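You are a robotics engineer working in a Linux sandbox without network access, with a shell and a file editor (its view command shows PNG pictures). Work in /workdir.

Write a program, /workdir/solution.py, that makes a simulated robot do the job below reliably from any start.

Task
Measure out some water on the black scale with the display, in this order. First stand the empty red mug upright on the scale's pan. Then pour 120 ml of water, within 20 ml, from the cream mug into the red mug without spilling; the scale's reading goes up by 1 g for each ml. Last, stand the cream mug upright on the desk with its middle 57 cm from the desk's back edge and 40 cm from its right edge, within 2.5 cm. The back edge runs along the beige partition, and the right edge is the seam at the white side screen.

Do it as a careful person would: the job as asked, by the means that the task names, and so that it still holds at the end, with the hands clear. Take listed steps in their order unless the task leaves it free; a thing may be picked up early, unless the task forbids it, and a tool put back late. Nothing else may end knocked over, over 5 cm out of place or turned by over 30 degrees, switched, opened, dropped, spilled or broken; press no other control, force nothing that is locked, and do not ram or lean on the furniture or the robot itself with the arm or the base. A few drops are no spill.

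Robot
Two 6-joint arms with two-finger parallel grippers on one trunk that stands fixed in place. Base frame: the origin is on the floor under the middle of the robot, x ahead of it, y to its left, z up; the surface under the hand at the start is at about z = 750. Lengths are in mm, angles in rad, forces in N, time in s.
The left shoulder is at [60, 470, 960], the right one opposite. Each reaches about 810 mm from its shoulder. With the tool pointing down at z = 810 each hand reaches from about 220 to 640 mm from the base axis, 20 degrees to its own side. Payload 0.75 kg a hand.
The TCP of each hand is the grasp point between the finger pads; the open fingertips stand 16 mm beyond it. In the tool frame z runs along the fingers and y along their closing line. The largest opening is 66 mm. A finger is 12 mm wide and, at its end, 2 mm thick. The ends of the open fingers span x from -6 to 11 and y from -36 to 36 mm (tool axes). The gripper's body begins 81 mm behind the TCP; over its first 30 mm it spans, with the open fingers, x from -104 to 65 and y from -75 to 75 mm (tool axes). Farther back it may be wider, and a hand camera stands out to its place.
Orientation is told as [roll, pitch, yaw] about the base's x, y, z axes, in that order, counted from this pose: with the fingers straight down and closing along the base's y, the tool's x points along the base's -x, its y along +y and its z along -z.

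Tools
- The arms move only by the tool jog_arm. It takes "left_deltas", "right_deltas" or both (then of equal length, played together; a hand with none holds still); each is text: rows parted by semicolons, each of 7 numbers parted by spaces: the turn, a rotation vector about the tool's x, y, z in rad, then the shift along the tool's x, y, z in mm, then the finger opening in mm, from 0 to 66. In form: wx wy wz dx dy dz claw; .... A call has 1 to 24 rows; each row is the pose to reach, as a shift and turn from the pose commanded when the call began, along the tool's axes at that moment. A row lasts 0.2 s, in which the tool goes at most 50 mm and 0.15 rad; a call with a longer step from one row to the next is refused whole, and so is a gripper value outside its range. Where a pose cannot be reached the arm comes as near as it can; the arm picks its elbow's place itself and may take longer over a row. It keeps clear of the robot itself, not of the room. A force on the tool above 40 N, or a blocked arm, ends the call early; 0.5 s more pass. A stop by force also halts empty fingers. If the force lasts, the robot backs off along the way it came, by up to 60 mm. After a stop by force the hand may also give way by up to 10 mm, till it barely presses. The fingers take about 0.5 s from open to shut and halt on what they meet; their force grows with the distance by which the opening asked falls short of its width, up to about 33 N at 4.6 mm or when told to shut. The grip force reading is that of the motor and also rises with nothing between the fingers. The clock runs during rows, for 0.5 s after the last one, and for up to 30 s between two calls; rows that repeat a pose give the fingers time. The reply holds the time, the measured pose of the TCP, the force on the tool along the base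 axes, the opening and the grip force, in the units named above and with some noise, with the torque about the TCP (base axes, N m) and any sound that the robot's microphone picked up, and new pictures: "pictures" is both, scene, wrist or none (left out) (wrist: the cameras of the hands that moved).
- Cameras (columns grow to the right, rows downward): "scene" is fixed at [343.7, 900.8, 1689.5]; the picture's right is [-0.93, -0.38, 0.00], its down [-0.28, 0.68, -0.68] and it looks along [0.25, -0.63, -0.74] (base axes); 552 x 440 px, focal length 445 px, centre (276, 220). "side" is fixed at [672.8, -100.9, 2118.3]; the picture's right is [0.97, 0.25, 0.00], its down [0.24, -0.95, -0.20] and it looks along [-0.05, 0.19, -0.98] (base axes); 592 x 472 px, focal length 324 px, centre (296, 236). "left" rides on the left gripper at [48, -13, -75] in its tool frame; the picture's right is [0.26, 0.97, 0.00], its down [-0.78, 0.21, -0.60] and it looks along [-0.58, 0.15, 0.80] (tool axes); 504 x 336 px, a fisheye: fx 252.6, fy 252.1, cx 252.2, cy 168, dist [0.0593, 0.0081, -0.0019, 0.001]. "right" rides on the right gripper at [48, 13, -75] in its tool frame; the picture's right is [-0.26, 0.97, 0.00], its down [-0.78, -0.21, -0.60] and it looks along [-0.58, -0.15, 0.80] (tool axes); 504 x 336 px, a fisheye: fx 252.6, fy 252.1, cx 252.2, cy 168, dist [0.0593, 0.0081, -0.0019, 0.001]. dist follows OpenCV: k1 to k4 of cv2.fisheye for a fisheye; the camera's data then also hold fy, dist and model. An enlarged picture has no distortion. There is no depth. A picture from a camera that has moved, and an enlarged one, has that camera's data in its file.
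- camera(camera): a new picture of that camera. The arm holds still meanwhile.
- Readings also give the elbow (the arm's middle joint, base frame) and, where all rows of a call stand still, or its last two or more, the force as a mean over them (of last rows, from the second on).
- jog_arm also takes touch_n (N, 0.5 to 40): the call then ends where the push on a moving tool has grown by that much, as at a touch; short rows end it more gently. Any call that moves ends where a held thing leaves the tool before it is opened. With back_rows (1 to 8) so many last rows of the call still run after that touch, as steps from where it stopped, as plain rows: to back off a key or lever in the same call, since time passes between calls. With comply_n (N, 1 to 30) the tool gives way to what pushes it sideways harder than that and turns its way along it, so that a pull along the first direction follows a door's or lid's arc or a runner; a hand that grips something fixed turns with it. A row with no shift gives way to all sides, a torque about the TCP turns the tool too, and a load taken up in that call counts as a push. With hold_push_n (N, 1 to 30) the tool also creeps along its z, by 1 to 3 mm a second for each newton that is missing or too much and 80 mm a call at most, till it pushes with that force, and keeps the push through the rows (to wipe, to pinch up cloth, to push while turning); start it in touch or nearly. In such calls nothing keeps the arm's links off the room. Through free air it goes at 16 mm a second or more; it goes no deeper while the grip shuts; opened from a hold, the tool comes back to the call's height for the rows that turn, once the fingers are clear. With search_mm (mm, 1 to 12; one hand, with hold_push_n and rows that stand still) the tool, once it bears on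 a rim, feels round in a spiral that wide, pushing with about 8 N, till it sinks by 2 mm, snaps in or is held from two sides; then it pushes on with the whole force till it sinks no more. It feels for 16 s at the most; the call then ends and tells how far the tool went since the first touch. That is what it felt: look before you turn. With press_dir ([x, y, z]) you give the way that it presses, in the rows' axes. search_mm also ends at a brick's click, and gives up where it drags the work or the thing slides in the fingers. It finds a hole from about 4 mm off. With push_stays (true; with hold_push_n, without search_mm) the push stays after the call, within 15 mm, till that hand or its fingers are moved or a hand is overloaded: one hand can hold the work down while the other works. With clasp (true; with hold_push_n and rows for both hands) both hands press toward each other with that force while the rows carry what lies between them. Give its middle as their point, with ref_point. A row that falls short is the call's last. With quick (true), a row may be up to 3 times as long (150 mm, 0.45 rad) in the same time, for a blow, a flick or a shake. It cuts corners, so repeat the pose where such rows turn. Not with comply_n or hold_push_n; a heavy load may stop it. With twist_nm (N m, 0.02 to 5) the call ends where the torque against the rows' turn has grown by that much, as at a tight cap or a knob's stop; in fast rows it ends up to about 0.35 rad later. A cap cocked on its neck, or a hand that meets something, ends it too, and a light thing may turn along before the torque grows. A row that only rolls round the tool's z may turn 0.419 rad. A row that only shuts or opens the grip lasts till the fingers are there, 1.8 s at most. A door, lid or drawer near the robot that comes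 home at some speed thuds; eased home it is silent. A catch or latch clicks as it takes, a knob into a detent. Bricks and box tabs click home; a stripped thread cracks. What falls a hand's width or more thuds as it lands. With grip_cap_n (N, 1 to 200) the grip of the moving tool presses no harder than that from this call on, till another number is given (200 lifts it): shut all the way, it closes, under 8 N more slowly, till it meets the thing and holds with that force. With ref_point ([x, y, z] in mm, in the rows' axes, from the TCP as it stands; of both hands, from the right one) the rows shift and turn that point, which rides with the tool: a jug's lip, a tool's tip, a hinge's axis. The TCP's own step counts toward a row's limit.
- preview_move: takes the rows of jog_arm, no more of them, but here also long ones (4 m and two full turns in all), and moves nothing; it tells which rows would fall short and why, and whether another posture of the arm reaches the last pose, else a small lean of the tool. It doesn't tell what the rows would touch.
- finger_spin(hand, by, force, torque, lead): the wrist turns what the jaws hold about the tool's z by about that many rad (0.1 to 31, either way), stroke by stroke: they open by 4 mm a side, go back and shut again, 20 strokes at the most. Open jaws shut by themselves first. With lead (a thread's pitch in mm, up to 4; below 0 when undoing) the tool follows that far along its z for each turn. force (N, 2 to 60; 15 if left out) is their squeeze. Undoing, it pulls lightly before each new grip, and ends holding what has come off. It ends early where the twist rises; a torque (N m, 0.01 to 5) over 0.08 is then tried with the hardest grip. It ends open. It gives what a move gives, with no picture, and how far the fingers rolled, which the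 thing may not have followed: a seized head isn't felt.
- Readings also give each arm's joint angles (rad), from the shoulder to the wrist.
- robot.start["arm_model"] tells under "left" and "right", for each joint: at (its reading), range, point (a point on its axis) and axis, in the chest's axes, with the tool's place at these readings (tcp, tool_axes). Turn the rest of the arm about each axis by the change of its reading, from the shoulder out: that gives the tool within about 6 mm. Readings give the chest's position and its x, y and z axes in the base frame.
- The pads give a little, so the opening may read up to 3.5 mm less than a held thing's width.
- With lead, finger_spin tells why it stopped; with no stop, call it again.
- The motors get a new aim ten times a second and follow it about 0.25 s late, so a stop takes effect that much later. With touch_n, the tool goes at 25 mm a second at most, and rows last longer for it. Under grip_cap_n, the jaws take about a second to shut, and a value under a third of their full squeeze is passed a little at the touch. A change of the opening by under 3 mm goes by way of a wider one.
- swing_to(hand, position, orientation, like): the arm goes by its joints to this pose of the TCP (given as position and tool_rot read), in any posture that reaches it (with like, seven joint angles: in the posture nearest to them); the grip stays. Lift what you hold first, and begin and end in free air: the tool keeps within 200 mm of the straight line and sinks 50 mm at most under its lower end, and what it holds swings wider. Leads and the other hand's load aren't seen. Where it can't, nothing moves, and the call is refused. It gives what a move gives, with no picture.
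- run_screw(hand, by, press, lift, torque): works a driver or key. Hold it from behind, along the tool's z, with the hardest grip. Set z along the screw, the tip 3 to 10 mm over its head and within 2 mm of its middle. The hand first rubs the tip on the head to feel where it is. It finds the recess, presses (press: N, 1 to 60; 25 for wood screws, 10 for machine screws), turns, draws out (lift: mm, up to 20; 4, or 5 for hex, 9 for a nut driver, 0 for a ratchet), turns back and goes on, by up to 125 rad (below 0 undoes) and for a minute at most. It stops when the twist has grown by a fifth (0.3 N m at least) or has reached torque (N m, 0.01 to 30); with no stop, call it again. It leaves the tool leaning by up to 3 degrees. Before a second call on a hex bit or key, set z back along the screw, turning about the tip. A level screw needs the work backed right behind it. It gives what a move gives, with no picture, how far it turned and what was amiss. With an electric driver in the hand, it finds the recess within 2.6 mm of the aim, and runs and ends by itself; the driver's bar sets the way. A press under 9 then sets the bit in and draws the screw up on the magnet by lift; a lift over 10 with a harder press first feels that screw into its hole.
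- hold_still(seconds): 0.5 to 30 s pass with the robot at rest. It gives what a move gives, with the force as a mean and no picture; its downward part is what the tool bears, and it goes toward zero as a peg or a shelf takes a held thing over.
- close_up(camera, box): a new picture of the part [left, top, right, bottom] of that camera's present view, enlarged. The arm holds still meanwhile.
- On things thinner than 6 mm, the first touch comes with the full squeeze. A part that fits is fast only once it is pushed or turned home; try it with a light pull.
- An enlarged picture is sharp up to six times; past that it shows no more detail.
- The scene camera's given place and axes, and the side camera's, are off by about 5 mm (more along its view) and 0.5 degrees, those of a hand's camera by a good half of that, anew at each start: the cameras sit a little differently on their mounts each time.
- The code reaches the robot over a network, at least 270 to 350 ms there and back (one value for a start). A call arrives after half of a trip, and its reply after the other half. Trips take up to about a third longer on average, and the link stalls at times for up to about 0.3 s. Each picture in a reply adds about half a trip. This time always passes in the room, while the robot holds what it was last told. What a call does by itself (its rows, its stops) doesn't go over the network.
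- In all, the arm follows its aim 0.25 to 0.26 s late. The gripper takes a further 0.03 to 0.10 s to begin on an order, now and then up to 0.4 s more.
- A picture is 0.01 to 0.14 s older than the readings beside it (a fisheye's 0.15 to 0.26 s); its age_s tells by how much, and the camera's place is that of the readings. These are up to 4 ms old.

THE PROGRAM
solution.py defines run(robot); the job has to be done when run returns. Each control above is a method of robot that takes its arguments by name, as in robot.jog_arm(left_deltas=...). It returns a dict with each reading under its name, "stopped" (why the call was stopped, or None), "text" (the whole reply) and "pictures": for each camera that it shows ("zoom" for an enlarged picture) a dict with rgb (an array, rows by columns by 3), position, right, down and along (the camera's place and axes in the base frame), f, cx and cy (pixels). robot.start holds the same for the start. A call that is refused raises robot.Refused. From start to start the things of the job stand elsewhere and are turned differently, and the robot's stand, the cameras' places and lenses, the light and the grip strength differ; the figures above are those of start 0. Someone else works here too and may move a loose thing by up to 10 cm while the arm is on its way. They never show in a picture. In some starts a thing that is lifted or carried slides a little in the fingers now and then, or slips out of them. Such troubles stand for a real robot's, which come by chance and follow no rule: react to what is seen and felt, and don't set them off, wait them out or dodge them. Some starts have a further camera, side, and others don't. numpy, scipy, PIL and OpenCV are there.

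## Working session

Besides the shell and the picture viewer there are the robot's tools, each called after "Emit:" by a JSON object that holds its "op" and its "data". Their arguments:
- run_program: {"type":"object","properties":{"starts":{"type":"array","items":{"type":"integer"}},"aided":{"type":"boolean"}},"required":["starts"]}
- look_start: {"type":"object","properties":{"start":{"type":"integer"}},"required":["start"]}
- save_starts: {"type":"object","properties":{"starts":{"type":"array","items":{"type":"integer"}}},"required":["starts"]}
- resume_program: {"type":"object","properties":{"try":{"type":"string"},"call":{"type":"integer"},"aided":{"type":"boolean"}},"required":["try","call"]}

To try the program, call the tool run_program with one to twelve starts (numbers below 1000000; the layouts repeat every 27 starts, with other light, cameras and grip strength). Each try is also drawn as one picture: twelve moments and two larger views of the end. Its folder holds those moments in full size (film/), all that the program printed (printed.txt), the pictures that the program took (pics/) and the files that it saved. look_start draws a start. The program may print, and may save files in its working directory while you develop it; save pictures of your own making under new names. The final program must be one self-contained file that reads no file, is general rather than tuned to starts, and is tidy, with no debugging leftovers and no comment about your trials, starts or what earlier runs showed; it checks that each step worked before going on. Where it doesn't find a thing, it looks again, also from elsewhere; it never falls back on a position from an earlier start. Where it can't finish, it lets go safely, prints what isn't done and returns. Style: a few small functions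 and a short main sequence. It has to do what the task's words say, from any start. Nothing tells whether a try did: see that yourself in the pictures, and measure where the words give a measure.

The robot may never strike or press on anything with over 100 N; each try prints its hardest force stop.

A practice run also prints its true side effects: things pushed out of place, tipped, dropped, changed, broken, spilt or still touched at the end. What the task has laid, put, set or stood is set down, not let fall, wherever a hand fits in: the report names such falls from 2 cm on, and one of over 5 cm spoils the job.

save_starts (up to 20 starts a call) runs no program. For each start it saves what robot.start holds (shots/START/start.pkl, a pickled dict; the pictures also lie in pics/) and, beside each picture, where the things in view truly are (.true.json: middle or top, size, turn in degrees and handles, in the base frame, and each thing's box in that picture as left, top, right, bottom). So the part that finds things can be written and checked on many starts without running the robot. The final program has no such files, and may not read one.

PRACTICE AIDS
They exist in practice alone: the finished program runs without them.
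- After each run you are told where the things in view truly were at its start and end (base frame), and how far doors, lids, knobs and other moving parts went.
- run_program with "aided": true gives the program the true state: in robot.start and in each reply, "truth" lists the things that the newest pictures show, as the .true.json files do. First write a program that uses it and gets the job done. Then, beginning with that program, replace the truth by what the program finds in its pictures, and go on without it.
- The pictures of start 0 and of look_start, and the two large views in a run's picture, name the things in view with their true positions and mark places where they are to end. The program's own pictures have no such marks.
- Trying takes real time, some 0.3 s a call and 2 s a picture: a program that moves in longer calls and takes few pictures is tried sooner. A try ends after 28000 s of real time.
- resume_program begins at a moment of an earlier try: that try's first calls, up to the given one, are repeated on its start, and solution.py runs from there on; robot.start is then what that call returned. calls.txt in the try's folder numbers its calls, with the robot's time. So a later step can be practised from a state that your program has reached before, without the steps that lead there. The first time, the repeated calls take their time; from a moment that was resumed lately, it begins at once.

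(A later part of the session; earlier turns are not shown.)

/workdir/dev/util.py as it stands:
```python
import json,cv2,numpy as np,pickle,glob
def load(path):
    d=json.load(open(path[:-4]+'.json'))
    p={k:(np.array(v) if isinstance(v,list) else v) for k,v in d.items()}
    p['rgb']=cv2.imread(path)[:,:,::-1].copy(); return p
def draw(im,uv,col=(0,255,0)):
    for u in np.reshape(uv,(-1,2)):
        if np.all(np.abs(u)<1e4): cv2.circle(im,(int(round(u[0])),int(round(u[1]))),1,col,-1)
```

```bash
cd /workdir; cat runs/033_start110/printed.txt | cut -c1-220 | tail -60; grep -n "" runs/033_start110/trace.txt | cut -c1-200 | sed -n 1,140p
```

```text
Trying again, since the cream mug is sliding out of the fingers.
Trying again, since the cream mug is not in the hand as it should be.
   STOP/SOUND 147 stopped in row 1 (right hand): the held thing left the tool; the commanded pose is now the measured one None
Trying again, since the right arm did not get there (stopped in row 1 (right hand): the held thing left the tool; the commanded pose is now the measured one).
Trying again, since the cream mug is sliding out of the fingers.
Done: standing the red mug on the scale.
Done: pouring 120 ml (125 ml weighed).
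Done: standing the cream mug on its mark.
1:[  5 t=   12] look sc | scale sc [ 3 -1  0]| red mug sc [ 4 -6  1] h-3| cream mug sc [ 3 -7  0] h0
2:[  9 t=   20] look sc le | scale lesc [9 1 0]| red mug sc [ 9 -3  1] h-3| cream mug lesc [ 9 -1  1] h-5 | play l [ 0.  -0.  -0.  -0.1  0.   0. ]
3:[ 13 t=   29] look sc le | scale lesc [11  1  0]| red mug le [9 3 1] h2| cream mug lesc [10 -3  0] h-0 | play l [-0.  -0.  -0.   0.  -0.1  0.1]
4:[ 17 t=   36] look sc le | scale sc [11  2  0]| red mug sc [10  1  1] h2| cream mug lesc [10 -1  1] h-0 | play l [ 0.   0.   0.   0.1  0.1 -0. ]
5:[ 17 t=   36] find_back 35.8 [900.8 343.3 750. ]
6:[ 17 t=   36] find_screen 1.7 [498.8 -60.8 750. ]
7:[ 22 t=   48] look sc ri | scale risc [10  0  0]| red mug risc [ 8 -2  1] h2| cream mug risc [ 9 -5  1] h-0 | play r [ 0.   0.   0.  -0.1 -0.  -0. ]
8:[ 26 t=   57] look sc ri | scale risc [9 0 0]| red mug risc [ 8 -3  1] h2| cream mug risc [ 9 -5  1] h-0 | play r [-0.  -0.  -0.  -0.2 -0.   0.1]
9:[ 32 t=   68] look sc ri | scale sc [8 0 0]| red mug sc [7 0 1] h2| cream mug sc [ 7 -3  1] h-0 | play r [0. 0. 0. 0. 0. 0.]
10:[ 32 t=   68] find_back 45.9 [899.2 339.8 749.9]
11:[ 32 t=   68] find_screen 1.7 [495.8 -62.9 749.9]
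12:[ 32 t=   68] find_seam 6.7 [497.9 -60.8 749.9]
13:[ 35 t=   78] look sc | scale sc [ 8 -1  0]| red mug sc [ 7 -1  1] h2| cream mug sc [ 7 -4  1] h-0
14:[ 41 t=   91] look sc le | scale lesc [8 0 0]| red mug lesc [5 0 1] h7| cream mug lesc [ 6 -4  0] h-0 | play l [ 0.   0.1  0.1  0.   0.2 -0.1]
15:[ 45 t=   97] look sc le | scale lesc [ 8 -1  0]| red mug sc [5 0 1] h7| cream mug lesc [ 5 -3  1] h-5 | play l [ 0.   0.1  0.  -0.2  0.1 -0.1]
16:[ 45 t=   97] TAKE red left [377.3 -25.  823.1] lean 45 facing -25 grip-handle -180
17:[ 46 t=  100] settle left [377.3 -25.  865.1] [-0.2  0.1  0.4] [-0.   0.  -0.1] elbow 1.53 M 0.91
18:[ 49 t=  108] lifted [-1.3  1.5 33.8] M 1.08
19:[ 52 t=  110] look sc le | scale sc [ 8 -1  0]| red mug scle [0 4 0] h26 tilt 9.5/8 hold r34 bite10 lean35 roll1 gap 7.1 raw 10| cream mug sc [ 7 -4  1] h-0 | play l [-0.3  0.  -0.1  0.4 -0.2  0.2]
20:[ 52 t=  110] route [[401, 0, 805], [601, 67, 805], [601, 67, 805]]
21:[ 57 t=  120] look sc le | scale sc [ 8 -1  0]| red mug scle [3 7 3] h27 tilt 1.2/2 hold r36 bite10 lean35 roll1 gap 7.1 raw 12| cream mug scle [ 7 -4  0] h-0 | play l [-0.  -0.  -0.2 -0.5 -0.1  0.
22:[ 57 t=  120] SET red mug [600.5  66.8 767.8] handle 50
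23:[ 59 t=  126] settle left [572.2  45.  864.9] [ 0.  -0.4  2.3] [ 0.1 -0.  -0.1] elbow 0.99 M 1.26
24:[ 67 t=  139] look sc le | scale sc [ 8 -1  0]| red mug sc [ 9 -1  0] h2| cream mug lesc [ 5 -3  1] h-0 | play l [-0.  -0.  -0.  -0.  -0.1  0.1]
25:[ 68 t=  139] look sc | scale sc [ 8 -1  0]| red mug sc [ 9 -1  0] h2| cream mug  [ 5 -3  1] h-0
26:[ 69 t=  139] look sc | scale sc [ 8 -1  0]| red mug sc [ 9 -1  0] h2| cream mug  [ 5 -3  1] h-0
27:[ 77 t=  164] look sc ri | scale risc [ 8 -1  0]| red mug risc [ 9 -1  0] h2| cream mug risc [ 6 -6  0] h-0 | play r [ 0.1  0.1 -0.   0.   0.2  0. ]
28:[ 81 t=  169] look sc ri | scale sc [ 8 -1  0]| red mug scri [ 9 -2  0] h2| cream mug scri [ 6 -6  0] h0 | play r [ 0.   0.  -0.   0.1  0.1  0. ]
29:[ 81 t=  169] TAKE cream right [ 505.6 -153.4  822.8] lean 15 facing 55 grip-handle -89
30:[ 82 t=  172] settle right [ 505.6 -153.4  864.8] [-0.7 -0.1 -0.2] [ 0.  -0.   0.1] elbow 1.37 M 0.91
31:[ 85 t=  180] lifted [ 0.   0.1 35. ] M 1.22
32:[ 88 t=  182] look sc ri | scale sc [ 8 -1  0]| red mug sc [ 9 -2  0] h2| cream mug scri [ 4 -4 -5] h-8 tilt 2.1/1 hold r39 bite19 lean-12 roll1 gap 3.9 raw 15 | play r [ 0.1  0.3  0.  -0.6  0.5 -0
33:[ 88 t=  182] route [[539, -175, 787], [282, -184, 787], [282, -184, 787]]
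34:[ 92 t=  190] look sc ri | scale sc [ 8 -1  0]| red mug sc [ 9 -2  0] h2| cream mug scri [ 2 -3 -1] h-10 tilt 3.8/4 hold r40 bite18 lean-8 roll-0 gap 3.7 raw 16 | play r [-0.   0.1  0.2 -1.   1.   
35:[ 92 t=  190] SET cream mug [ 282.2 -183.7  749.9] handle -100
36:[ 93 t=  194] settle right [ 242.3 -183.7  839.1] [-0.5 -1.6 -1.2] [-0.5  0.4 -0.2] elbow 2.22 M 0.73
37:[101 t=  207] look sc ri | scale sc [ 8 -1  0]| red mug sc [ 9 -2  0] h2| cream mug risc [ 6 -3  0] h-0 | play r [-0.   0.1  0.1 -0.2  0.2  0. ]
38:[101 t=  207] relay True inf
39:[102 t=  207] look sc | scale sc [ 8 -1  0]| red mug sc [ 9 -2  0] h2| cream mug sc [ 6 -3  0] h-0
40:[108 t=  223] look sc ri | scale risc [ 8 -1  0]| red mug risc [ 9 -1  0] h2| cream mug risc [ 6 -3  0] h0 | play r [-0.1  0.1  0.   0.1  0.   0.2]
41:[112 t=  229] look sc ri | scale risc [ 8 -1  0]| red mug risc [ 9 -1  1] h2| cream mug risc [ 6 -2  0] h0 | play r [-0.   0.   0.   0.2  0.   0.1]
42:[112 t=  229] TAKE cream right [ 252.5 -159.2  823. ] lean 0 facing 60 grip-handle -126
43:[113 t=  232] settle right [ 252.5 -159.2  865. ] [-0.9 -1.  -0.8] [-0.1  0.2  0.2] elbow 2.0 M 0.62
44:[116 t=  239] lifted [ 0.   1.1 39.2] M 0.82
45:[119 t=  241] look sc ri | scale risc [ 8 -1  0]| red mug sc [ 9 -2  1] h2| cream mug scri [ 4 -5  0] h-6 tilt 2.3/4 hold r40 bite0 lean1 roll-2 gap 5.3 raw 1 | play r [-0.1 -0.  -0.1 -0.2  0.4 -0.
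46:[119 t=  241] !!! Mishap the cream mug is sliding out of the fingers
47:[120 t=  244] SET cream mug [ 285.8 -177.5  750. ] handle -89
48:[121 t=  246] settle right [ 251.9 -155.6  856.7] [-0.4  0.7 -1.2] [ 0.   0.1 -0.2] elbow 1.98 M 0.84
49:[129 t=  265] look sc | scale sc [ 8 -1  0]| red mug sc [ 9 -2  1] h2| cream mug sc [ 6 -5 -1] h-1 tilt 0.0/4 hold r40 bite0 lean1 roll-2 gap 
50:[130 t=  265] look sc | scale sc [ 8 -1  0]| red mug sc [ 9 -2  1] h2| cream mug sc [ 6 -5 -1] h-1 tilt 0.0/4 hold r40 bite0 lean1 roll-2 gap 
51:[135 t=  280] look sc ri | scale risc [ 8 -1 -1]| red mug risc [ 9 -1  1] h2| cream mug risc [ 6 -5  0] h-1 tilt 0.0/4 hold r40 bite0 lean1 roll-2 gap  | play r [-0.   0.1  0.1  0.  -0.   0.1]
52:[139 t=  285] look sc ri | scale risc [ 8 -1 -1]| red mug risc [ 9 -1  1] h2| cream mug risc [ 6 -5  0] h-1 tilt 0.0/4 hold r40 bite0 lean1 roll-2 gap  | play r [-0.   0.   0.1  0.   0.   0.1]
53:[139 t=  285] TAKE cream right [ 255.3 -159.1  823.1] lean 0 facing 66 grip-handle -126
54:[140 t=  288] settle right [ 255.3 -159.1  865.1] [ 1.2 -0.1 -0.7] [-0.2 -0.1 -0.3] elbow 1.98 M 0.63
55:[143 t=  296] lifted [ 1.3  2.7 42. ] M 0.83
56:[146 t=  298] look sc ri | scale sc [ 8 -1 -1]| red mug sc [ 9 -2  1] h2| cream mug scri [ 6 -4  0] h-4 tilt 1.7/0 hold r37 bite-22 lean-2 roll1 gap 0.0 raw -22 | play r [-0.  -0.  -0.1  0.1  0.2 -
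57:[146 t=  298] !!! Mishap the cream mug is not in the hand as it should be
58:[148 t=  301] !!! Mishap the right arm did not get there (stopped in row 1 (right hand): the held thing left the tool; the commanded pose is now the measured one)
59:[155 t=  317] look sc | scale sc [ 8 -1 -1]| red mug sc [ 9 -2  1] h2| cream mug sc [ 7 -2  1] h1
60:[156 t=  317] look sc | scale sc [ 8 -1 -1]| red mug sc [ 9 -1  1] h2| cream mug sc [ 7 -3  1] h1
61:[161 t=  331] look sc ri | scale sc [ 8 -1 -1]| red mug risc [ 9 -1  1] h2| cream mug risc [ 7 -3  1] h1 | play r [-0.   0.   0.1  0.1  0.   0.2]
62:[165 t=  337] look sc ri | scale sc [ 8 -1 -1]| red mug risc [ 9 -1  1] h2| cream mug risc [ 6 -3  1] h-4 | play r [-0.   0.   0.1 -0.   0.   0.2]
63:[165 t=  337] TAKE cream right [ 252.6 -167.2  823.1] lean 15 facing -269 grip-handle -104
64:[166 t=  340] settle right [ 252.6 -167.2  865.1] [ 0.3 -0.1 -0. ] [-0.1  0.2  0.2] elbow 2.18 M 0.55
65:[169 t=  347] lifted [ 1.4  1.  40.9] M 0.74
66:[172 t=  349] look sc ri | scale sc [ 8 -1 -1]| red mug sc [ 9 -2  1] h2| cream mug scri [ 0 -7 -1] h-23 tilt 5.5/8 hold r40 bite-6 lean-11 roll-3 gap 4.4 raw -8 | play r [ 0.   0.2 -0.  -0.6  0.4 
67:[172 t=  349] !!! Mishap the cream mug is sliding out of the fingers
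68:[173 t=  352] SET cream mug [ 287.1 -160.   750. ] handle -84
69:[175 t=  356] settle right [ 247.6 -160.   863. ] [-0.6  0.1 -1.3] [ 0.   0.2 -0.1] elbow 2.16 M 0.76
70:[183 t=  375] look sc | scale sc [ 8 -1 -1]| red mug sc [ 9 -2  1] h2| cream mug sc [ 7 -2  1] h3
71:[184 t=  375] look sc | scale sc [ 8 -1 -1]| red mug sc [ 9 -2  1] h2| cream mug sc [ 7 -2  1] h3
72:[189 t=  390] look sc ri | scale sc [ 8 -1 -1]| red mug risc [ 9 -1  1] h2| cream mug risc [ 6 -3  1] h-2 | play r [-0.   0.   0.1  0.1  0.1  0.2]
73:[193 t=  395] look sc ri | scale sc [ 8 -1 -1]| red mug risc [ 9 -1  1] h2| cream mug scri [ 6 -3  1] h-2 | play r [-0.   0.   0.1  0.1  0.   0.2]
74:[193 t=  395] TAKE cream right [ 251.2 -153.5  823.1] lean 15 facing -269 grip-handle -124
75:[194 t=  398] settle right [ 251.2 -153.5  865.1] [ 0.7 -0.1  0.2] [-0.1 -0.1 -0.1] elbow 2.14 M 0.57
76:[197 t=  406] lifted [-0.3 -0.  36.9] M 0.77
77:[200 t=  408] look sc ri | scale sc [ 8 -1 -1]| red mug risc [ 9 -2  1] h2| cream mug scri [ 4 -5  0] h-11 tilt 3.2/3 hold r40 bite20 lean-12 roll-1 gap 5.5 raw 21 | play r [-0.1 -0.3  0.1 -0.1  0.
78:[200 t=  408] route [[289, -150, 787], [389, -36, 787], [389, -36, 787]]
79:[204 t=  415] look sc ri | scale sc [ 8 -1 -1]| red mug sc [ 9 -1  1] h2| cream mug scri [ 3 -5 -2] h-12 tilt 3.8/4 hold r41 bite-3 lean-13 roll-4 gap 5.3 raw -4 | play r [-0.  -0.   0.   0.4  0.6 
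80:[204 t=  415] SET cream mug [388.8 -35.7 749.9] handle -80
81:[205 t=  418] settle right [349.  -27.3 860.4] [-1.1 -0.7 -1.8] [-0.1  0.3 -0.4] elbow 1.46 M 1.18
82:[213 t=  431] look sc ri | scale risc [ 8 -1 -1]| red mug sc [ 9 -1  1] h2| cream mug scri [ 7 -3  1] h-2 | play r [ 0.1  0.   0.   0.1 -0.1 -0. ]
83:[213 t=  431] relay True 9.725361081229492
84:[221 t=  453] look sc le | scale sc [ 8 -1 -1]| red mug sc [ 9 -1  1] h2| cream mug scle [ 8 -2  1] h3 | play l [-0.   0.  -0.  -0.2 -0.3  0.1]
85:[225 t=  459] look sc le | scale sc [ 8 -1 -1]| red mug sc [ 9 -1  1] h2| cream mug  [ 8 -2  1] h3 | play l [0. 0. 0. 0. 0. 0.]
86:[225 t=  459] TAKE cream left [350.8 -37.6 823.1] lean 45 facing -100 grip-handle -110
87:[226 t=  462] settle left [350.8 -37.6 865.1] [ 0.6 -1.1  0.9] [-0.3 -0.3 -0.1] elbow 1.48 M 0.92
88:[229 t=  469] lifted [ 0.3  1.7 33.8] M 1.24
89:[232 t=  471] look sc le | scale sc [ 8 -1 -1]| red mug sc [ 9 -1  1] h2| cream mug scle [10 -1  1] h13 tilt 6.6/6 hold r36 bite12 lean38 roll2 gap 8.7 raw 11 | play l [-0.1  0.1  0.  -0.  -0.2  0.
90:[232 t=  471] route [[384, -46, 787], [460, 20, 787], [460, 20, 787]]
91:[240 t=  488] look sc le ri | scale lerisc [ 8 -1 -1]| red mug lescri [ 9 -1  1] h2| cream mug scleri [10  3  1] h13 tilt 1.4/2 hold r37 bite12 lean38 roll1 gap 8.7 raw 12 | play l [-0.1  0.2 -0.4 
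92:[244 t=  495] display right (477, np.float32(0.2505526))
93:[245 t=  495] display scene (300, np.float32(0.9359321))
94:[248 t=  500] display right (287, np.float32(0.26566654))
95:[249 t=  500] display scene (300, np.float32(0.93715155))
96:[249 t=  500] WEIGH 300
97:[250 t=  505] settle left [570.    6.2 965.3] [-0.1  0.5 -0.8] [ 0.7 -0.1 -0.1] elbow 1.18 M 1.4
98:[255 t=  509] look sc le ri | scale risc [ 8 -1 -1]| red mug risc [9 0 1] h3| cream mug leri [10  1 -1] h11 tilt 30.1/32 hold r34 bite11 lean41 roll-1 gap 8.7 raw 9 | play l [-0.   0.2  0.1  1.4  0
99:[256 t=  513] settle left [577.    7.3 964.7] [-0.5  1.6 -1.1] [0.5 0.1 0.2] elbow 1.19 M 1.4
100:[261 t=  517] look sc le ri | scale risc [ 8 -1 -1]| red mug risc [9 0 1] h3| cream mug leri [10  1 -1] h10 tilt 32.6/36 hold r34 bite10 lean41 roll-0 gap 8.7 raw 9 | play l [ 0.1  0.1 -0.   0.8  
101:[261 t=  517] BURST 48.0 67.0
102:[267 t=  528] look sc le ri | scale risc [ 8 -1 -1]| red mug risc [9 1 1] h3| cream mug scleri [11  2 -2] h11 tilt 43.1/44 hold r35 bite9 lean39 roll5 gap 8.1 raw 8 | play l [ 0.2  0.3 -0.5 -0.2 -
103:[267 t=  528] reached 64.3
104:[270 t=  532] display right (394, np.float32(0.9283724))
105:[273 t=  536] display right (394, np.float32(0.9281165))
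106:[273 t=  536] WEIGH 394
107:[275 t=  541] settle left [592.6   3.8 959.8] [ 0.7  1.1 -0.2] [ 0.4 -0.2  0.3] elbow 1.11 M 1.38
108:[280 t=  545] look sc le ri | scale risc [ 8 -1 -1]| red mug risc [9 1 1] h3| cream mug scleri [10  1 -2] h12 tilt 44.0/45 hold r35 bite9 lean38 roll6 gap 8.1 raw 8 | play l [ 0.2  0.2 -0.3  0.1 -
109:[280 t=  545] BURST 64.3 68.8
110:[286 t=  555] look sc le ri | scale scri [ 8 -1 -1]| red mug scri [9 1 1] h3| cream mug scleri [ 9  2 -4] h12 tilt 48.1/50 hold r36 bite9 lean38 roll6 gap 7.8 raw 8 | play l [ 0.2  0.1 -0.3 -0.4 -
111:[286 t=  555] reached 68.4
112:[289 t=  560] display right (425, np.float32(0.9282266))
113:[292 t=  564] display right (425, np.float32(0.9292266))
114:[292 t=  564] WEIGH 425
115:[296 t=  583] route [[494, 48, 885], [486, -54, 885], [486, -54, 787]]
116:[302 t=  594] look sc le | scale sc [ 8 -1 -1]| red mug sc [9 0 1] h3| cream mug scle [11  4  1] h20 tilt 8.9/8 hold r38 bite10 lean33 roll2 gap 7.1 raw 11 | play l [-0.3 -0.  -0.1  0.9  0.   0.4]
117:[302 t=  594] SET cream mug [485.9 -54.1 749.9] handle -20
118:[303 t=  597] settle left [455.6 -77.7 847.4] [-1.3  0.1  1.3] [0.2 0.3 0.1] elbow 0.92 M 1.37
119:[311 t=  610] look sc le | scale sc [ 8 -1 -1]| red mug sc [9 0 1] h3| cream mug sc [ 9 -2  0] h5 | play l [0. 0. 0. 0. 0. 0.]
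120:[315 t=  620] look sc | scale sc [ 8 -1 -1]| red mug sc [ 9 -1  1] h3| cream mug sc [ 8 -2  0] h5
121:[315 t=  620] END poured 125 mark [494.8 -57.3 749.9]
```

```bash
cd /workdir; ls runs/033_start110 runs/033_start110/film; ls runs/033_start110/pics | head -5; ls runs/033_start110/pics | wc -l; cat dev/rp.py; cat dev/t5.py; cat dev/rec.py
```

```text
runs/033_start110:
calls.txt
film
film.png
log.pkl
pics
printed.txt
solution.py
trace.txt

runs/033_start110/film:
00_0s.png
01_18s.png
02_47s.png
03_76s.png
04_103s.png
05_147s.png
06_188s.png
07_265s.png
08_329s.png
09_408s.png
10_569s.png
11_621s.png
000_left.json
000_left.png
000_right.json
000_right.png
000_scene.json
226
"""Replays a whole run: python rp.py RUN [look indices...] -> overlays of those looks"""
import sys,pickle,os; sys.path.insert(0,'/workdir/dev')
from util import draw
from mont import mont
import glob
src=''.join(open(f).read() for f in sorted(glob.glob(os.environ.get('SRC','/workdir/src')+'/[a-g]_*.py')))
run_dir='/workdir/runs/'+sys.argv[1]
os.chdir('/workdir/tmp')
exec(compile(src+open('/workdir/dev/rec.py').read()+open('/workdir/dev/trace.py').read(),'sol','exec'))
class Done(BaseException): pass
class Replay:
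    class Refused(Exception): pass
        s.all=pickle.load(open(path,'rb')); s.start=dict(s.all[0][2]); s.i=0; s.last=s.start; s.t=0
    @property
    def log(s): return s.all[:s.i+1]
    def step(s):
        s.i+=1
        if s.i>=len(s.all): raise Done
        n,kw,r=s.all[s.i]
        if isinstance(r,dict) and 'left_joint angles' in r: s.last=r; s.t=r['t']
        return n,kw,r
    def skip_to(s,names,camera=None):
        while True:
            n,kw,r=s.step()
            if n in names and (camera is None or kw['camera']==camera): return r
    def camera(s,camera): return s.skip_to(['camera'],camera)
    def close_up(s,camera,box): return s.skip_to(['close_up'],camera)
    def hold_still(s,seconds): return s.skip_to(['hold_still'])
    def jog_arm(s,**kw):
        if s.i+1<len(s.all) and s.all[s.i+1][0]=='jog_arm': return s.step()[2]
        return dict(s.last,stopped=None)
    def swing_to(s,**kw):
        if s.i+1<len(s.all) and s.all[s.i+1][0]=='swing_to':
            r=s.step()[2]
            if isinstance(r,str): raise s.Refused(r)
            return r
        return s.last
def overlay(v,ths):
    im=v.picture['rgb'][:,:,::-1].copy()
    for t in ths:
        for c in t.curves(v.mount.p): draw(im,v.project(c[0]))
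    for a in _J['job'].arms:
        p,R=a.pose()
        for y in (-a.gap/2,a.gap/2): draw(im,v.project(p+np.array([[-6,y,16],[6,y,16],[0,y,0]])@R.T),(0,0,255))
    return im
def _follow(self,path,rest=2,learn=0.5): self.joints=np.array(path[-1])-self.offsets-self.play
def _grip(self,opening): self.opening=opening; self.gap=4.5 if opening==0 else opening
Arm.follow,Arm.grip=_follow,_grip
ims=[]
want=[int(a) for a in sys.argv[2:]]
def aft(s,views,*a,**k):
    if _J['robot'].i in want:
        ims.extend(overlay(v,s.things) for v in views)
        print(_J['robot'].i,'errors',*[f'{k} {s.errors[v][:3].round(1)} {(s.errors[v][3:]/DEG).round(1)}' for k,v in PART.items() if k in('scene','side','left','right')],[a.offsets/DEG for a in s.arms.values()])
        if _J['robot'].i==want[-1]: raise Done
_wrap(Sight,'look',aft)
if __name__=='__main__':
    robot=_J['robot']=Replay(run_dir+'/log.pkl')
    try: _run(robot)
    except Done: pass
    if ims: mont(ims,'/workdir/tmp/m.png',min(len(ims),int(os.environ.get('COLS',3))),int(os.environ.get('W',620)),int(int(os.environ.get('W',620))*0.75),1.3)
from replay import *
class Stop(Exception): pass
def setup(s):
    r=Replay('/workdir/runs/015_start0/log.pkl'); job=Job(r); T=truth_of(things(s)); sg=job.sight
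    for t in sg.things: t.place(T[t.name.split()[0]][0],spin(Z,T[t.name.split()[0]][1]),t.spread)
    sg.desk.place(T['desk'][0],spin(Z,T['desk'][1]),EXACT); job.locate=lambda *a:None
    return job
def M(arm,pose,hold,load):
    j=inverse(arm.side,*compose(pose,hold))
    return 'X' if j is None else f'M{moments(arm.side,j,load,pose[0]+pose[1][:,2]*47)[1]:.2f}/e{j[2]:.2f}'
if __name__=='__main__':
  for s in map(int,sys.argv[1:]):
    job=setup(s); plan=job.plan; t0=time.time(); out=[]
    job.sight.look=lambda *a:[]
    def spots(mug,views):
        sp=job.sight.desk.at(grid(np.arange(-660,-300,30),np.arange(100,800,30),[0]).reshape(-1,3))
        discs=sp[:,None]+54*heading(ANGLES[::2])
        return sp[~job.scale.covers(discs).any(1)&(norm(sp-job.sight.mark())>70)&(sp[:,0]>230)&(norm(sp-mug.p)>90)]
    plan.free_spots=spots
    def rt(mug,end):
        mug.ride=lambda:None; mug.holder.load=mug.mass
        if mug.p[2]<787: mug.place(np.r_[mug.p[:2],787],mug.R,HELD)
        way=plan.route(mug,end); ps=[between(a,b,x) for a,b in zip([(mug.p,mug.R),*way],way) for x in np.linspace(0,1,8)]
        js=[inverse(mug.holder.side,*compose(p,mug.hold)) for p in ps]
        if any(j is None for j in js): out.append('route UNREACHED'); return
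        e=[j[2] for j in js]; m=[moments(mug.holder.side,j,mug.mass)[1] for j in js]
        g=[plan.room(np.r_[p+SHELL@R.T,compose((p,R),mug.hold)[0]+HAND@compose((p,R),mug.hold)[1].T],mug) for p,R in ps]
        out.append(f"~{way[0][0][2]:.0f}{'sw' if len(way)>3 else ''} e{min(e):.2f} M{max(m):.2f} g{min(g):.0f}~")
    def fetch(mug,onward):
      for _ in range(3):
        later=onward(); lm=later.min(); later=later-min(lm,99); costs=plan.picking(mug)+later
        if costs.min()>RELAY_COST and job.relay(mug,later,costs.min()): out.append('RELAYED'); continue
        r,c=np.unravel_index(np.argmin(costs),costs.shape); h=plan.holds[r]
        out.append(f"{mug.name[0].upper()} {costs.min():.1f}+{lm:.1f} {h.arm.side[0]} lean{h.lean/DEG:.0f} s{h.side} γ{wrap(ANGLES[c])/DEG:.0f} "+M(h.arm,(mug.p,mug.R@spin(Z,ANGLES[c])),h.pose,mug.mass))
        gr=azimuth(mug.R[:,0])+ANGLES[c]; out[-1]+=f' hov{norm(plan.hovering(mug,h,gr)[0]-compose((mug.p+ABOVE*Z,spin(Z,gr)),h.pose)[0]):.0f}'
        mug.hold=compose((np.zeros(3),spin(Z,ANGLES[c])),h.settled); mug.holder=h.arm
        if mug is job.cream and later.shape==plan.free_lip.shape and np.isinf(later[np.isinf(plan.free_lip)]).all():
            co=plan.pouring(h.arm,mug.hold,job.red.p)+job.clear_of_red_handle(); g=ANGLES[np.argmin(co)]
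            ol=plan.outlooks(job.other(h.arm),g) if costs.min()<np.inf else []; ph=pouring_hold(mug.hold)
            out.append(f'pour {co.min():.1f} g{wrap(g)/DEG:.0f} '+M(h.arm,beside(job.red.p,g,h.arm),ph,.55)+' '+' '.join(M(h.arm,tilted(job.red.p,g,t,5,12),ph,.43) for t in (34,70))+(f' out {ol[0][0]:.1f}' if ol else ' NO OUTLOOK'))
            bp,bR=beside(job.red.p,g,h.arm); wp=plan.waiting(g)[0]; out.append(f'wait {(wp-bp).round()}'); rt(mug,(wp,bR@spin(Z,-back_of(mug.hold)))); mug.place(bp,bR@spin(Z,-back_of(mug.hold)),HELD)
            mug.mass=.43; put(mug,job.sight.mark); raise Stop
        return
    def put(mug,place,wish=0,middle=0):
        foot=place(); costs=plan.standing(mug,mug.holder,mug.hold,foot,False)+plan.handle_room(mug,foot)+wish; R=spin(Z,ANGLES[np.argmin(costs)])
        rt(mug,(foot+LIFT*Z,R))
        out.append(f'put {foot[:2].round()} {costs.min():.1f} h{wrap(ANGLES[np.argmin(costs)])/DEG:.0f} '+M(mug.holder,(foot,R),mug.hold,mug.mass)); mug.holder=None; mug.place(foot,R,STANDING)
    job.fetch,job.put=fetch,put
    try: job.pour()
    except Stop: pass
    print(s,' | '.join(out),f'{time.time()-t0:.0f}s',flush=True)


# ---- development only: records the replies
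import pickle as _pickle, zlib as _zlib
np.set_printoptions(precision=1, suppress=True, linewidth=220)
class Recorder:
    def __init__(self, robot, drop_side=False):
        self.robot, self.Refused, self.log = robot, robot.Refused, []
        self.start = dict(robot.start)
        if drop_side: self.start['pictures'] = {k: v for k, v in robot.start['pictures'].items() if k != 'side'}
        self.log.append(('start', {}, self.start)); self.truth = {}; self.t = 0
    def __getattr__(self, name):
        def call(**kw):
            try: r = getattr(self.robot, name)(**kw)
            except self.Refused as e:
                self.log.append((name, kw, str(e))); print('   REFUSED', name, e); raise
            self.log.append((name, kw, r)); self.t = r.get('t', self.t)
            if r.get('stopped') or r.get('sound'): print('   STOP/SOUND', len(self.log) - 1, r.get('stopped'), r.get('sound'))
            return r
        return call
    def save(self):
        _pickle.dump(self.log, open('log.pkl', 'wb'))
```

View /workdir/shots/2/pics/000_scene.png

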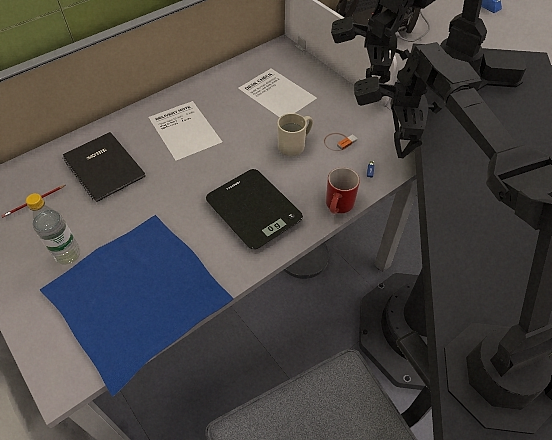

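```bash
cd /workdir; sed -n 14,30p runs/033_start90/trace.txt | cut -c1-260; cat dev/ft.py; cat dev/holds.py; cat runs/033_start90/calls.txt | sed -n 45,58p | cut -c1-160
```

```text
[ 39 t=   87] look sc le | scale lesc [10 -4  0]| red mug sc [ 8 -2  1] h-3| cream mug sc [ 7 -5  1] h-0 | play l [ 0.   0.   0.   0.1 -0.   0. ]
[ 43 t=   92] look sc le | scale lesc [10 -4  0]| red mug  [ 8 -2  1] h-3| cream mug sc [ 8 -5  1] h-0 | play l [ 0.   0.1  0.   0.1 -0.1  0. ]
[ 43 t=   92] TAKE red left [424.8  20.7 823. ] lean 45 facing -20 grip-handle -105
[ 44 t=   96] settle left [424.8  20.7 865. ] [-0.3 -0.9  0.3] [-0.  -0.1  0. ] elbow 1.59 M 0.89
[ 47 t=  103] lifted [ 0.1  0.9 34.4] M 1.07
[ 50 t=  105] look sc le | scale lesc [10 -4  0]| red mug scle [8 0 1] h-13 tilt 3.8/4 hold r32 bite15 lean-40 roll9 gap 9.4 raw 13| cream mug sc [ 7 -5  1] h-0 | play l [-0.2  0.2 -0.  -0.1 -0.2  0.2]
[ 50 t=  105] route [[414, -9, 805], [591, 75, 805], [591, 75, 805]]
[ 53 t=  113] !!! Mishap the left arm did not get there (stopped in row 13 (left hand): the held thing left the tool; the commanded pose is now the measured one)
[ 60 t=  128] look sc | scale sc [10 -4  0]| red mug  [111  84  34] h13 tilt 0.0/89 hold r32 bite15 lean-40 roll9 gap | cream mug sc [ 7 -4  1] h-0
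[ 64 t=  136] look sc le | scale scle [10 -4  0]| red mug  [111  84  34] h13 tilt 0.0/89 hold r32 bite15 lean-40 roll9 gap | cream mug lesc [ 7 -4  1] h-0 | play l [ 0.  -0.   0.  -0.1  0.1 -0.1]
[ 68 t=  142] look sc le | scale scle [11 -4  0]| red mug  [111  84  34] h13 tilt 0.0/89 hold r32 bite15 lean-40 roll9 gap | cream mug lesc [ 7 -4  1] h-0 | play l [-0.  -0.  -0.   0.  -0.   0.1]
[ 72 t=  150] look sc le | scale lesc [10 -4  0]| red mug  [111  84  34] h13 tilt 0.0/89 hold r32 bite15 lean-40 roll9 gap | cream mug lesc [ 6 -3  1] h-5 | play l [ 0.   0.   0.  -0.1  0.  -0.2]
[ 77 t=  162] look sc ri | scale scri [10 -4  0]| red mug  [111  84  34] h13 tilt 0.0/89 hold r32 bite15 lean-40 roll9 gap | cream mug risc [ 7 -4  1] h-0 | play r [ 0.  -0.  -0.   0.1 -0.1  0. ]
[ 81 t=  169] look sc ri | scale scri [10 -4  0]| red mug  [111  84  34] h13 tilt 0.0/89 hold r32 bite15 lean-40 roll9 gap | cream mug risc [ 7 -4  1] h-0 | play r [-0.   0.1  0.   0.  -0.   0.1]
[ 85 t=  176] look sc ri | scale risc [11 -4  0]| red mug  [111  84  34] h13 tilt 0.0/89 hold r32 bite15 lean-40 roll9 gap | cream mug risc [ 7 -4  1] h-0 | play r [-0.  -0.  -0.   0.3 -0.1  0. ]
[ 86 t=  182] !!! Mishap the red mug is not to be seen
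[ 87 t=  182] look sc | scale sc [10 -4  0]| red mug  [111  84  34] h13 tilt 0.0/89 hold r32 bite15 lean-40 roll9 gap | cream mug sc [ 7 -4  1] h-0
import sys,pickle,numpy as np
np.set_printoptions(precision=2,suppress=True,linewidth=220)
log=pickle.load(open(f'/workdir/runs/{sys.argv[1]}/log.pkl','rb'))
a,b=int(sys.argv[2]),int(sys.argv[3]); side=sys.argv[4]
for i,(n,kw,r) in enumerate(log):
    if a<=i<=b and isinstance(r,dict) and side+'_ft_force' in r:
        k=kw.get(side+'_deltas','')
        rows=k.split(';')
        print(i,n,len(rows) if k else '',np.array(r[side+'_position']),'F',np.array(r[side+'_ft_force']),'T',np.array(r[side+'_wrist_torque']),'q',np.array(r[side+'_joint angles']),r[side+'_opening'],'STOP' if r.get('stopped') else '')
        if len(sys.argv)>5 and k:
            for x in rows: print('      ',np.array(x.split(),float))
import sys,glob,re
for d in sorted(sum((glob.glob(f'/workdir/runs/{a}_start*') for a in sys.argv[1:]),[])):
    out=''
    for l in open(d+'/trace.txt'):
        t=l[14:].strip(); w=t.split()
        if t.startswith('TAKE'): out+=f"\n  {w[1][0].upper()}{w[2][0]} lean {w[w.index('lean')+1]} γ{w[-1]}:"
        elif t.startswith('lifted'): out+=' '+t[7:]
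        elif t.startswith('BURST'): out+=' B'
        elif t.startswith('look'):
            m=re.search(r'tilt ([\d.]+)/(\d+) hold r(\d+) bite(-?\d+) lean(-?\d+) roll(-?\d+) gap (\d[\d.]*)(?: raw (-?\d+))?',t)
            if m: out+=f" {m[4]}({m[8]})/{abs(int(m[5]))}/{m[7]}"
    print(d.split('/')[-1],out)
45 98.3 s jog_arm
46 100.2 s jog_arm
47 102.7 s jog_arm
48 103.1 s close_up
49 104.7 s hold_still
50 105.0 s camera
51 108.1 s jog_arm
52 111.5 s jog_arm
53 112.6 s swing_to
54 114.2 s jog_arm
55 116.1 s jog_arm
56 118.8 s jog_arm
57 120.7 s jog_arm
58 123.0 s jog_arm
```

```bash
cd /workdir; grep -l "left the tool" runs/0[23]*/printed.txt; for f in $(grep -l "left the tool\|not in the hand" runs/0[23]*/printed.txt); do echo $f; grep -B3 -m1 "left the tool\|not in the hand" $(dirname $f)/trace.txt | cut -c1-250; done 2>/dev/null | head -70
```

```text
runs/021_start5/printed.txt
runs/028_start12/printed.txt
runs/028_start7/printed.txt
runs/032_start90/printed.txt
runs/032_start95/printed.txt
runs/033_start110/printed.txt
runs/033_start90/printed.txt
runs/021_start5/printed.txt
[ 25 t=   43] look sc si ri | scale sisc [ 7 -7  0]| red sisc [ 6 -4  1] h-2| cream sisc [ 5 -7  1] h-0 | play r [0. 0. 0. 0. 0. 0.]
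[ 26 t=   46] settle right [349.  -48.5 840. ] [ 0.6 -0.2  1.2] [ 0.  -0.1 -0.2] elbow 2.0
[ 32 t=   53] look sc si ri | scale sisc [ 7 -7  0]| red sisc [ 6 -4  1] h-2| cream scsi [ 5 -7  0] h1 tilt 0.9/0 hold [59.5  0.  76.8] gap 20.2 | play r [0. 0. 0. 0. 0. 0.]
[ 34 t=   58] !!! Mishap the right arm was stopped: stopped in row 9 (right hand): the held thing left the tool; the commanded pose is now the measured one
runs/024_start16/printed.txt
[ 50 t=   96] settle left [438.2  48.6 869. ] [0.6 0.2 0.1] [-0.1 -0.2  0.1] elbow 1.69 M 0.86
[ 53 t=  103] lifted [-0.9  0.4 32.6] M 1.03
[ 57 t=  106] look sc si le | scale scsi [9 3 0]| red mug  [-2  9 -1] h-7 tilt 1.0/9 hold r39 bite10 lean-49 roll8 gap 7.3| cream mug scsi [9 1 1] h-0 | play l [0. 0. 0. 0. 0. 0.]
[ 57 t=  106] !!! Mishap the red mug is not in the hand as it should be
runs/024_start19/printed.txt
[145 t=  278] settle left [489.6 -18.1 869. ] [0.9 1.1 0.8] [ 0.3 -0.1  0.1] elbow 1.34 M 1.0
[152 t=  295] lifted [-34.2  39.1  29.4] M 1.22
[156 t=  297] look sc si le | scale scsi [ 1  4 -1]| red mug scsi [0 3 0] h1| cream mug  [-2 15 -1] h8 tilt 1.7/17 hold r35 bite6 lean50 roll9 gap 6.7 | play l [0. 0. 0. 0. 0. 0.]
[156 t=  297] !!! Mishap the cream mug is not in the hand as it should be
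runs/028_start12/printed.txt
[356 t=  666] GAP 11.2
[357 t=  669] lifted [-2.2  1.2 31.5] M 1.12
[361 t=  671] look sc si le | scale scsi [ 2  0 -1]| red mug sisc [1 1 2] h2| cream mug lesisc [ 4  0 -1] h10 tilt 11.7/13 hold r36 bite16 lean26 roll1 gap 6.2 | play l [ 0.2 -0.1 -0.2 -1.3  0.3  0.1]
[363 t=  676] !!! Mishap the left arm was stopped: stopped in row 10 (left hand): the held thing left the tool; the commanded pose is now the measured one
runs/028_start7/printed.txt
[347 t=  652] GAP 10.1
[348 t=  655] lifted [ 1.4 -1.8 41.8] M 0.94
[352 t=  657] look sc si le | scale scsi [ 1  1 -1]| red mug scsi [ 1 -1  1] h2| cream mug sclesi [ 2 -1  2] h3 tilt 7.4/6 hold r40 bite6 lean39 roll-6 gap 3.5 | play l [ 0.4  1.9  0.2  0.1 -0.9 -0.4]
[354 t=  662] !!! Mishap the left arm was stopped: stopped in row 6 (left hand): the held thing left the tool; the commanded pose is now the measured one
runs/032_start90/printed.txt
[371 t=  790] route [[398, -23, 787], [507, -56, 787], [507, -56, 787]]
[375 t=  797] look sc ri | scale risc [11 -5 -1]| red mug sc [ 9 -4  1] h-7| cream mug scri [ 8 -9  0] h14 tilt 7.4/8 hold r38 bite-15 lean33 roll-2 gap 3.4 raw -14 | play r [ 0.1  0.1 -0.1  0.2 -0.5  0. ]
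[375 t=  797] SET cream mug [507.3 -55.6 749.8] handle -160
[378 t=  804] !!! Mishap the right arm did not get there (stopped in row 6 (right hand): the held thing left the tool; the commanded pose is now the measured one)
runs/032_start95/printed.txt
[101 t=  207] look sc le | scale sc [4 8 0]| red mug  [4 7 0] h0| cream mug scle [ 7  4 -3] h7 tilt 11.7/13 hold r40 bite-13 lean22 roll-9 gap 3.9 raw -14 | play l [-0.   0.1  0.1  0.5 -0.1  0.1]
[101 t=  207] !!! Mishap the cream mug is sliding out of the fingers
[102 t=  210] SET cream mug [455.4 119.9 750. ] handle -105
[105 t=  216] !!! Mishap the left arm did not get there (stopped in row 6 (left hand): the held thing left the tool; the commanded pose is now the measured one)
runs/033_start110/printed.txt
[140 t=  288] settle right [ 255.3 -159.1  865.1] [ 1.2 -0.1 -0.7] [-0.2 -0.1 -0.3] elbow 1.98 M 0.63
[143 t=  296] lifted [ 1.3  2.7 42. ] M 0.83
[146 t=  298] look sc ri | scale sc [ 8 -1 -1]| red mug sc [ 9 -2  1] h2| cream mug scri [ 6 -4  0] h-4 tilt 1.7/0 hold r37 bite-22 lean-2 roll1 gap 0.0 raw -22 | play r [-0.  -0.  -0.1  0.1  0.2 -0. ]
[146 t=  298] !!! Mishap the cream mug is not in the hand as it should be
runs/033_start90/printed.txt
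[ 47 t=  103] lifted [ 0.1  0.9 34.4] M 1.07
[ 50 t=  105] look sc le | scale lesc [10 -4  0]| red mug scle [8 0 1] h-13 tilt 3.8/4 hold r32 bite15 lean-40 roll9 gap 9.4 raw 13| cream mug sc [ 7 -5  1] h-0 | play l [-0.2  0.2 -0.  -0.1 -0.2  0.2]
[ 50 t=  105] route [[414, -9, 805], [591, 75, 805], [591, 75, 805]]
[ 53 t=  113] !!! Mishap the left arm did not get there (stopped in row 13 (left hand): the held thing left the tool; the commanded pose is now the measured one)
```

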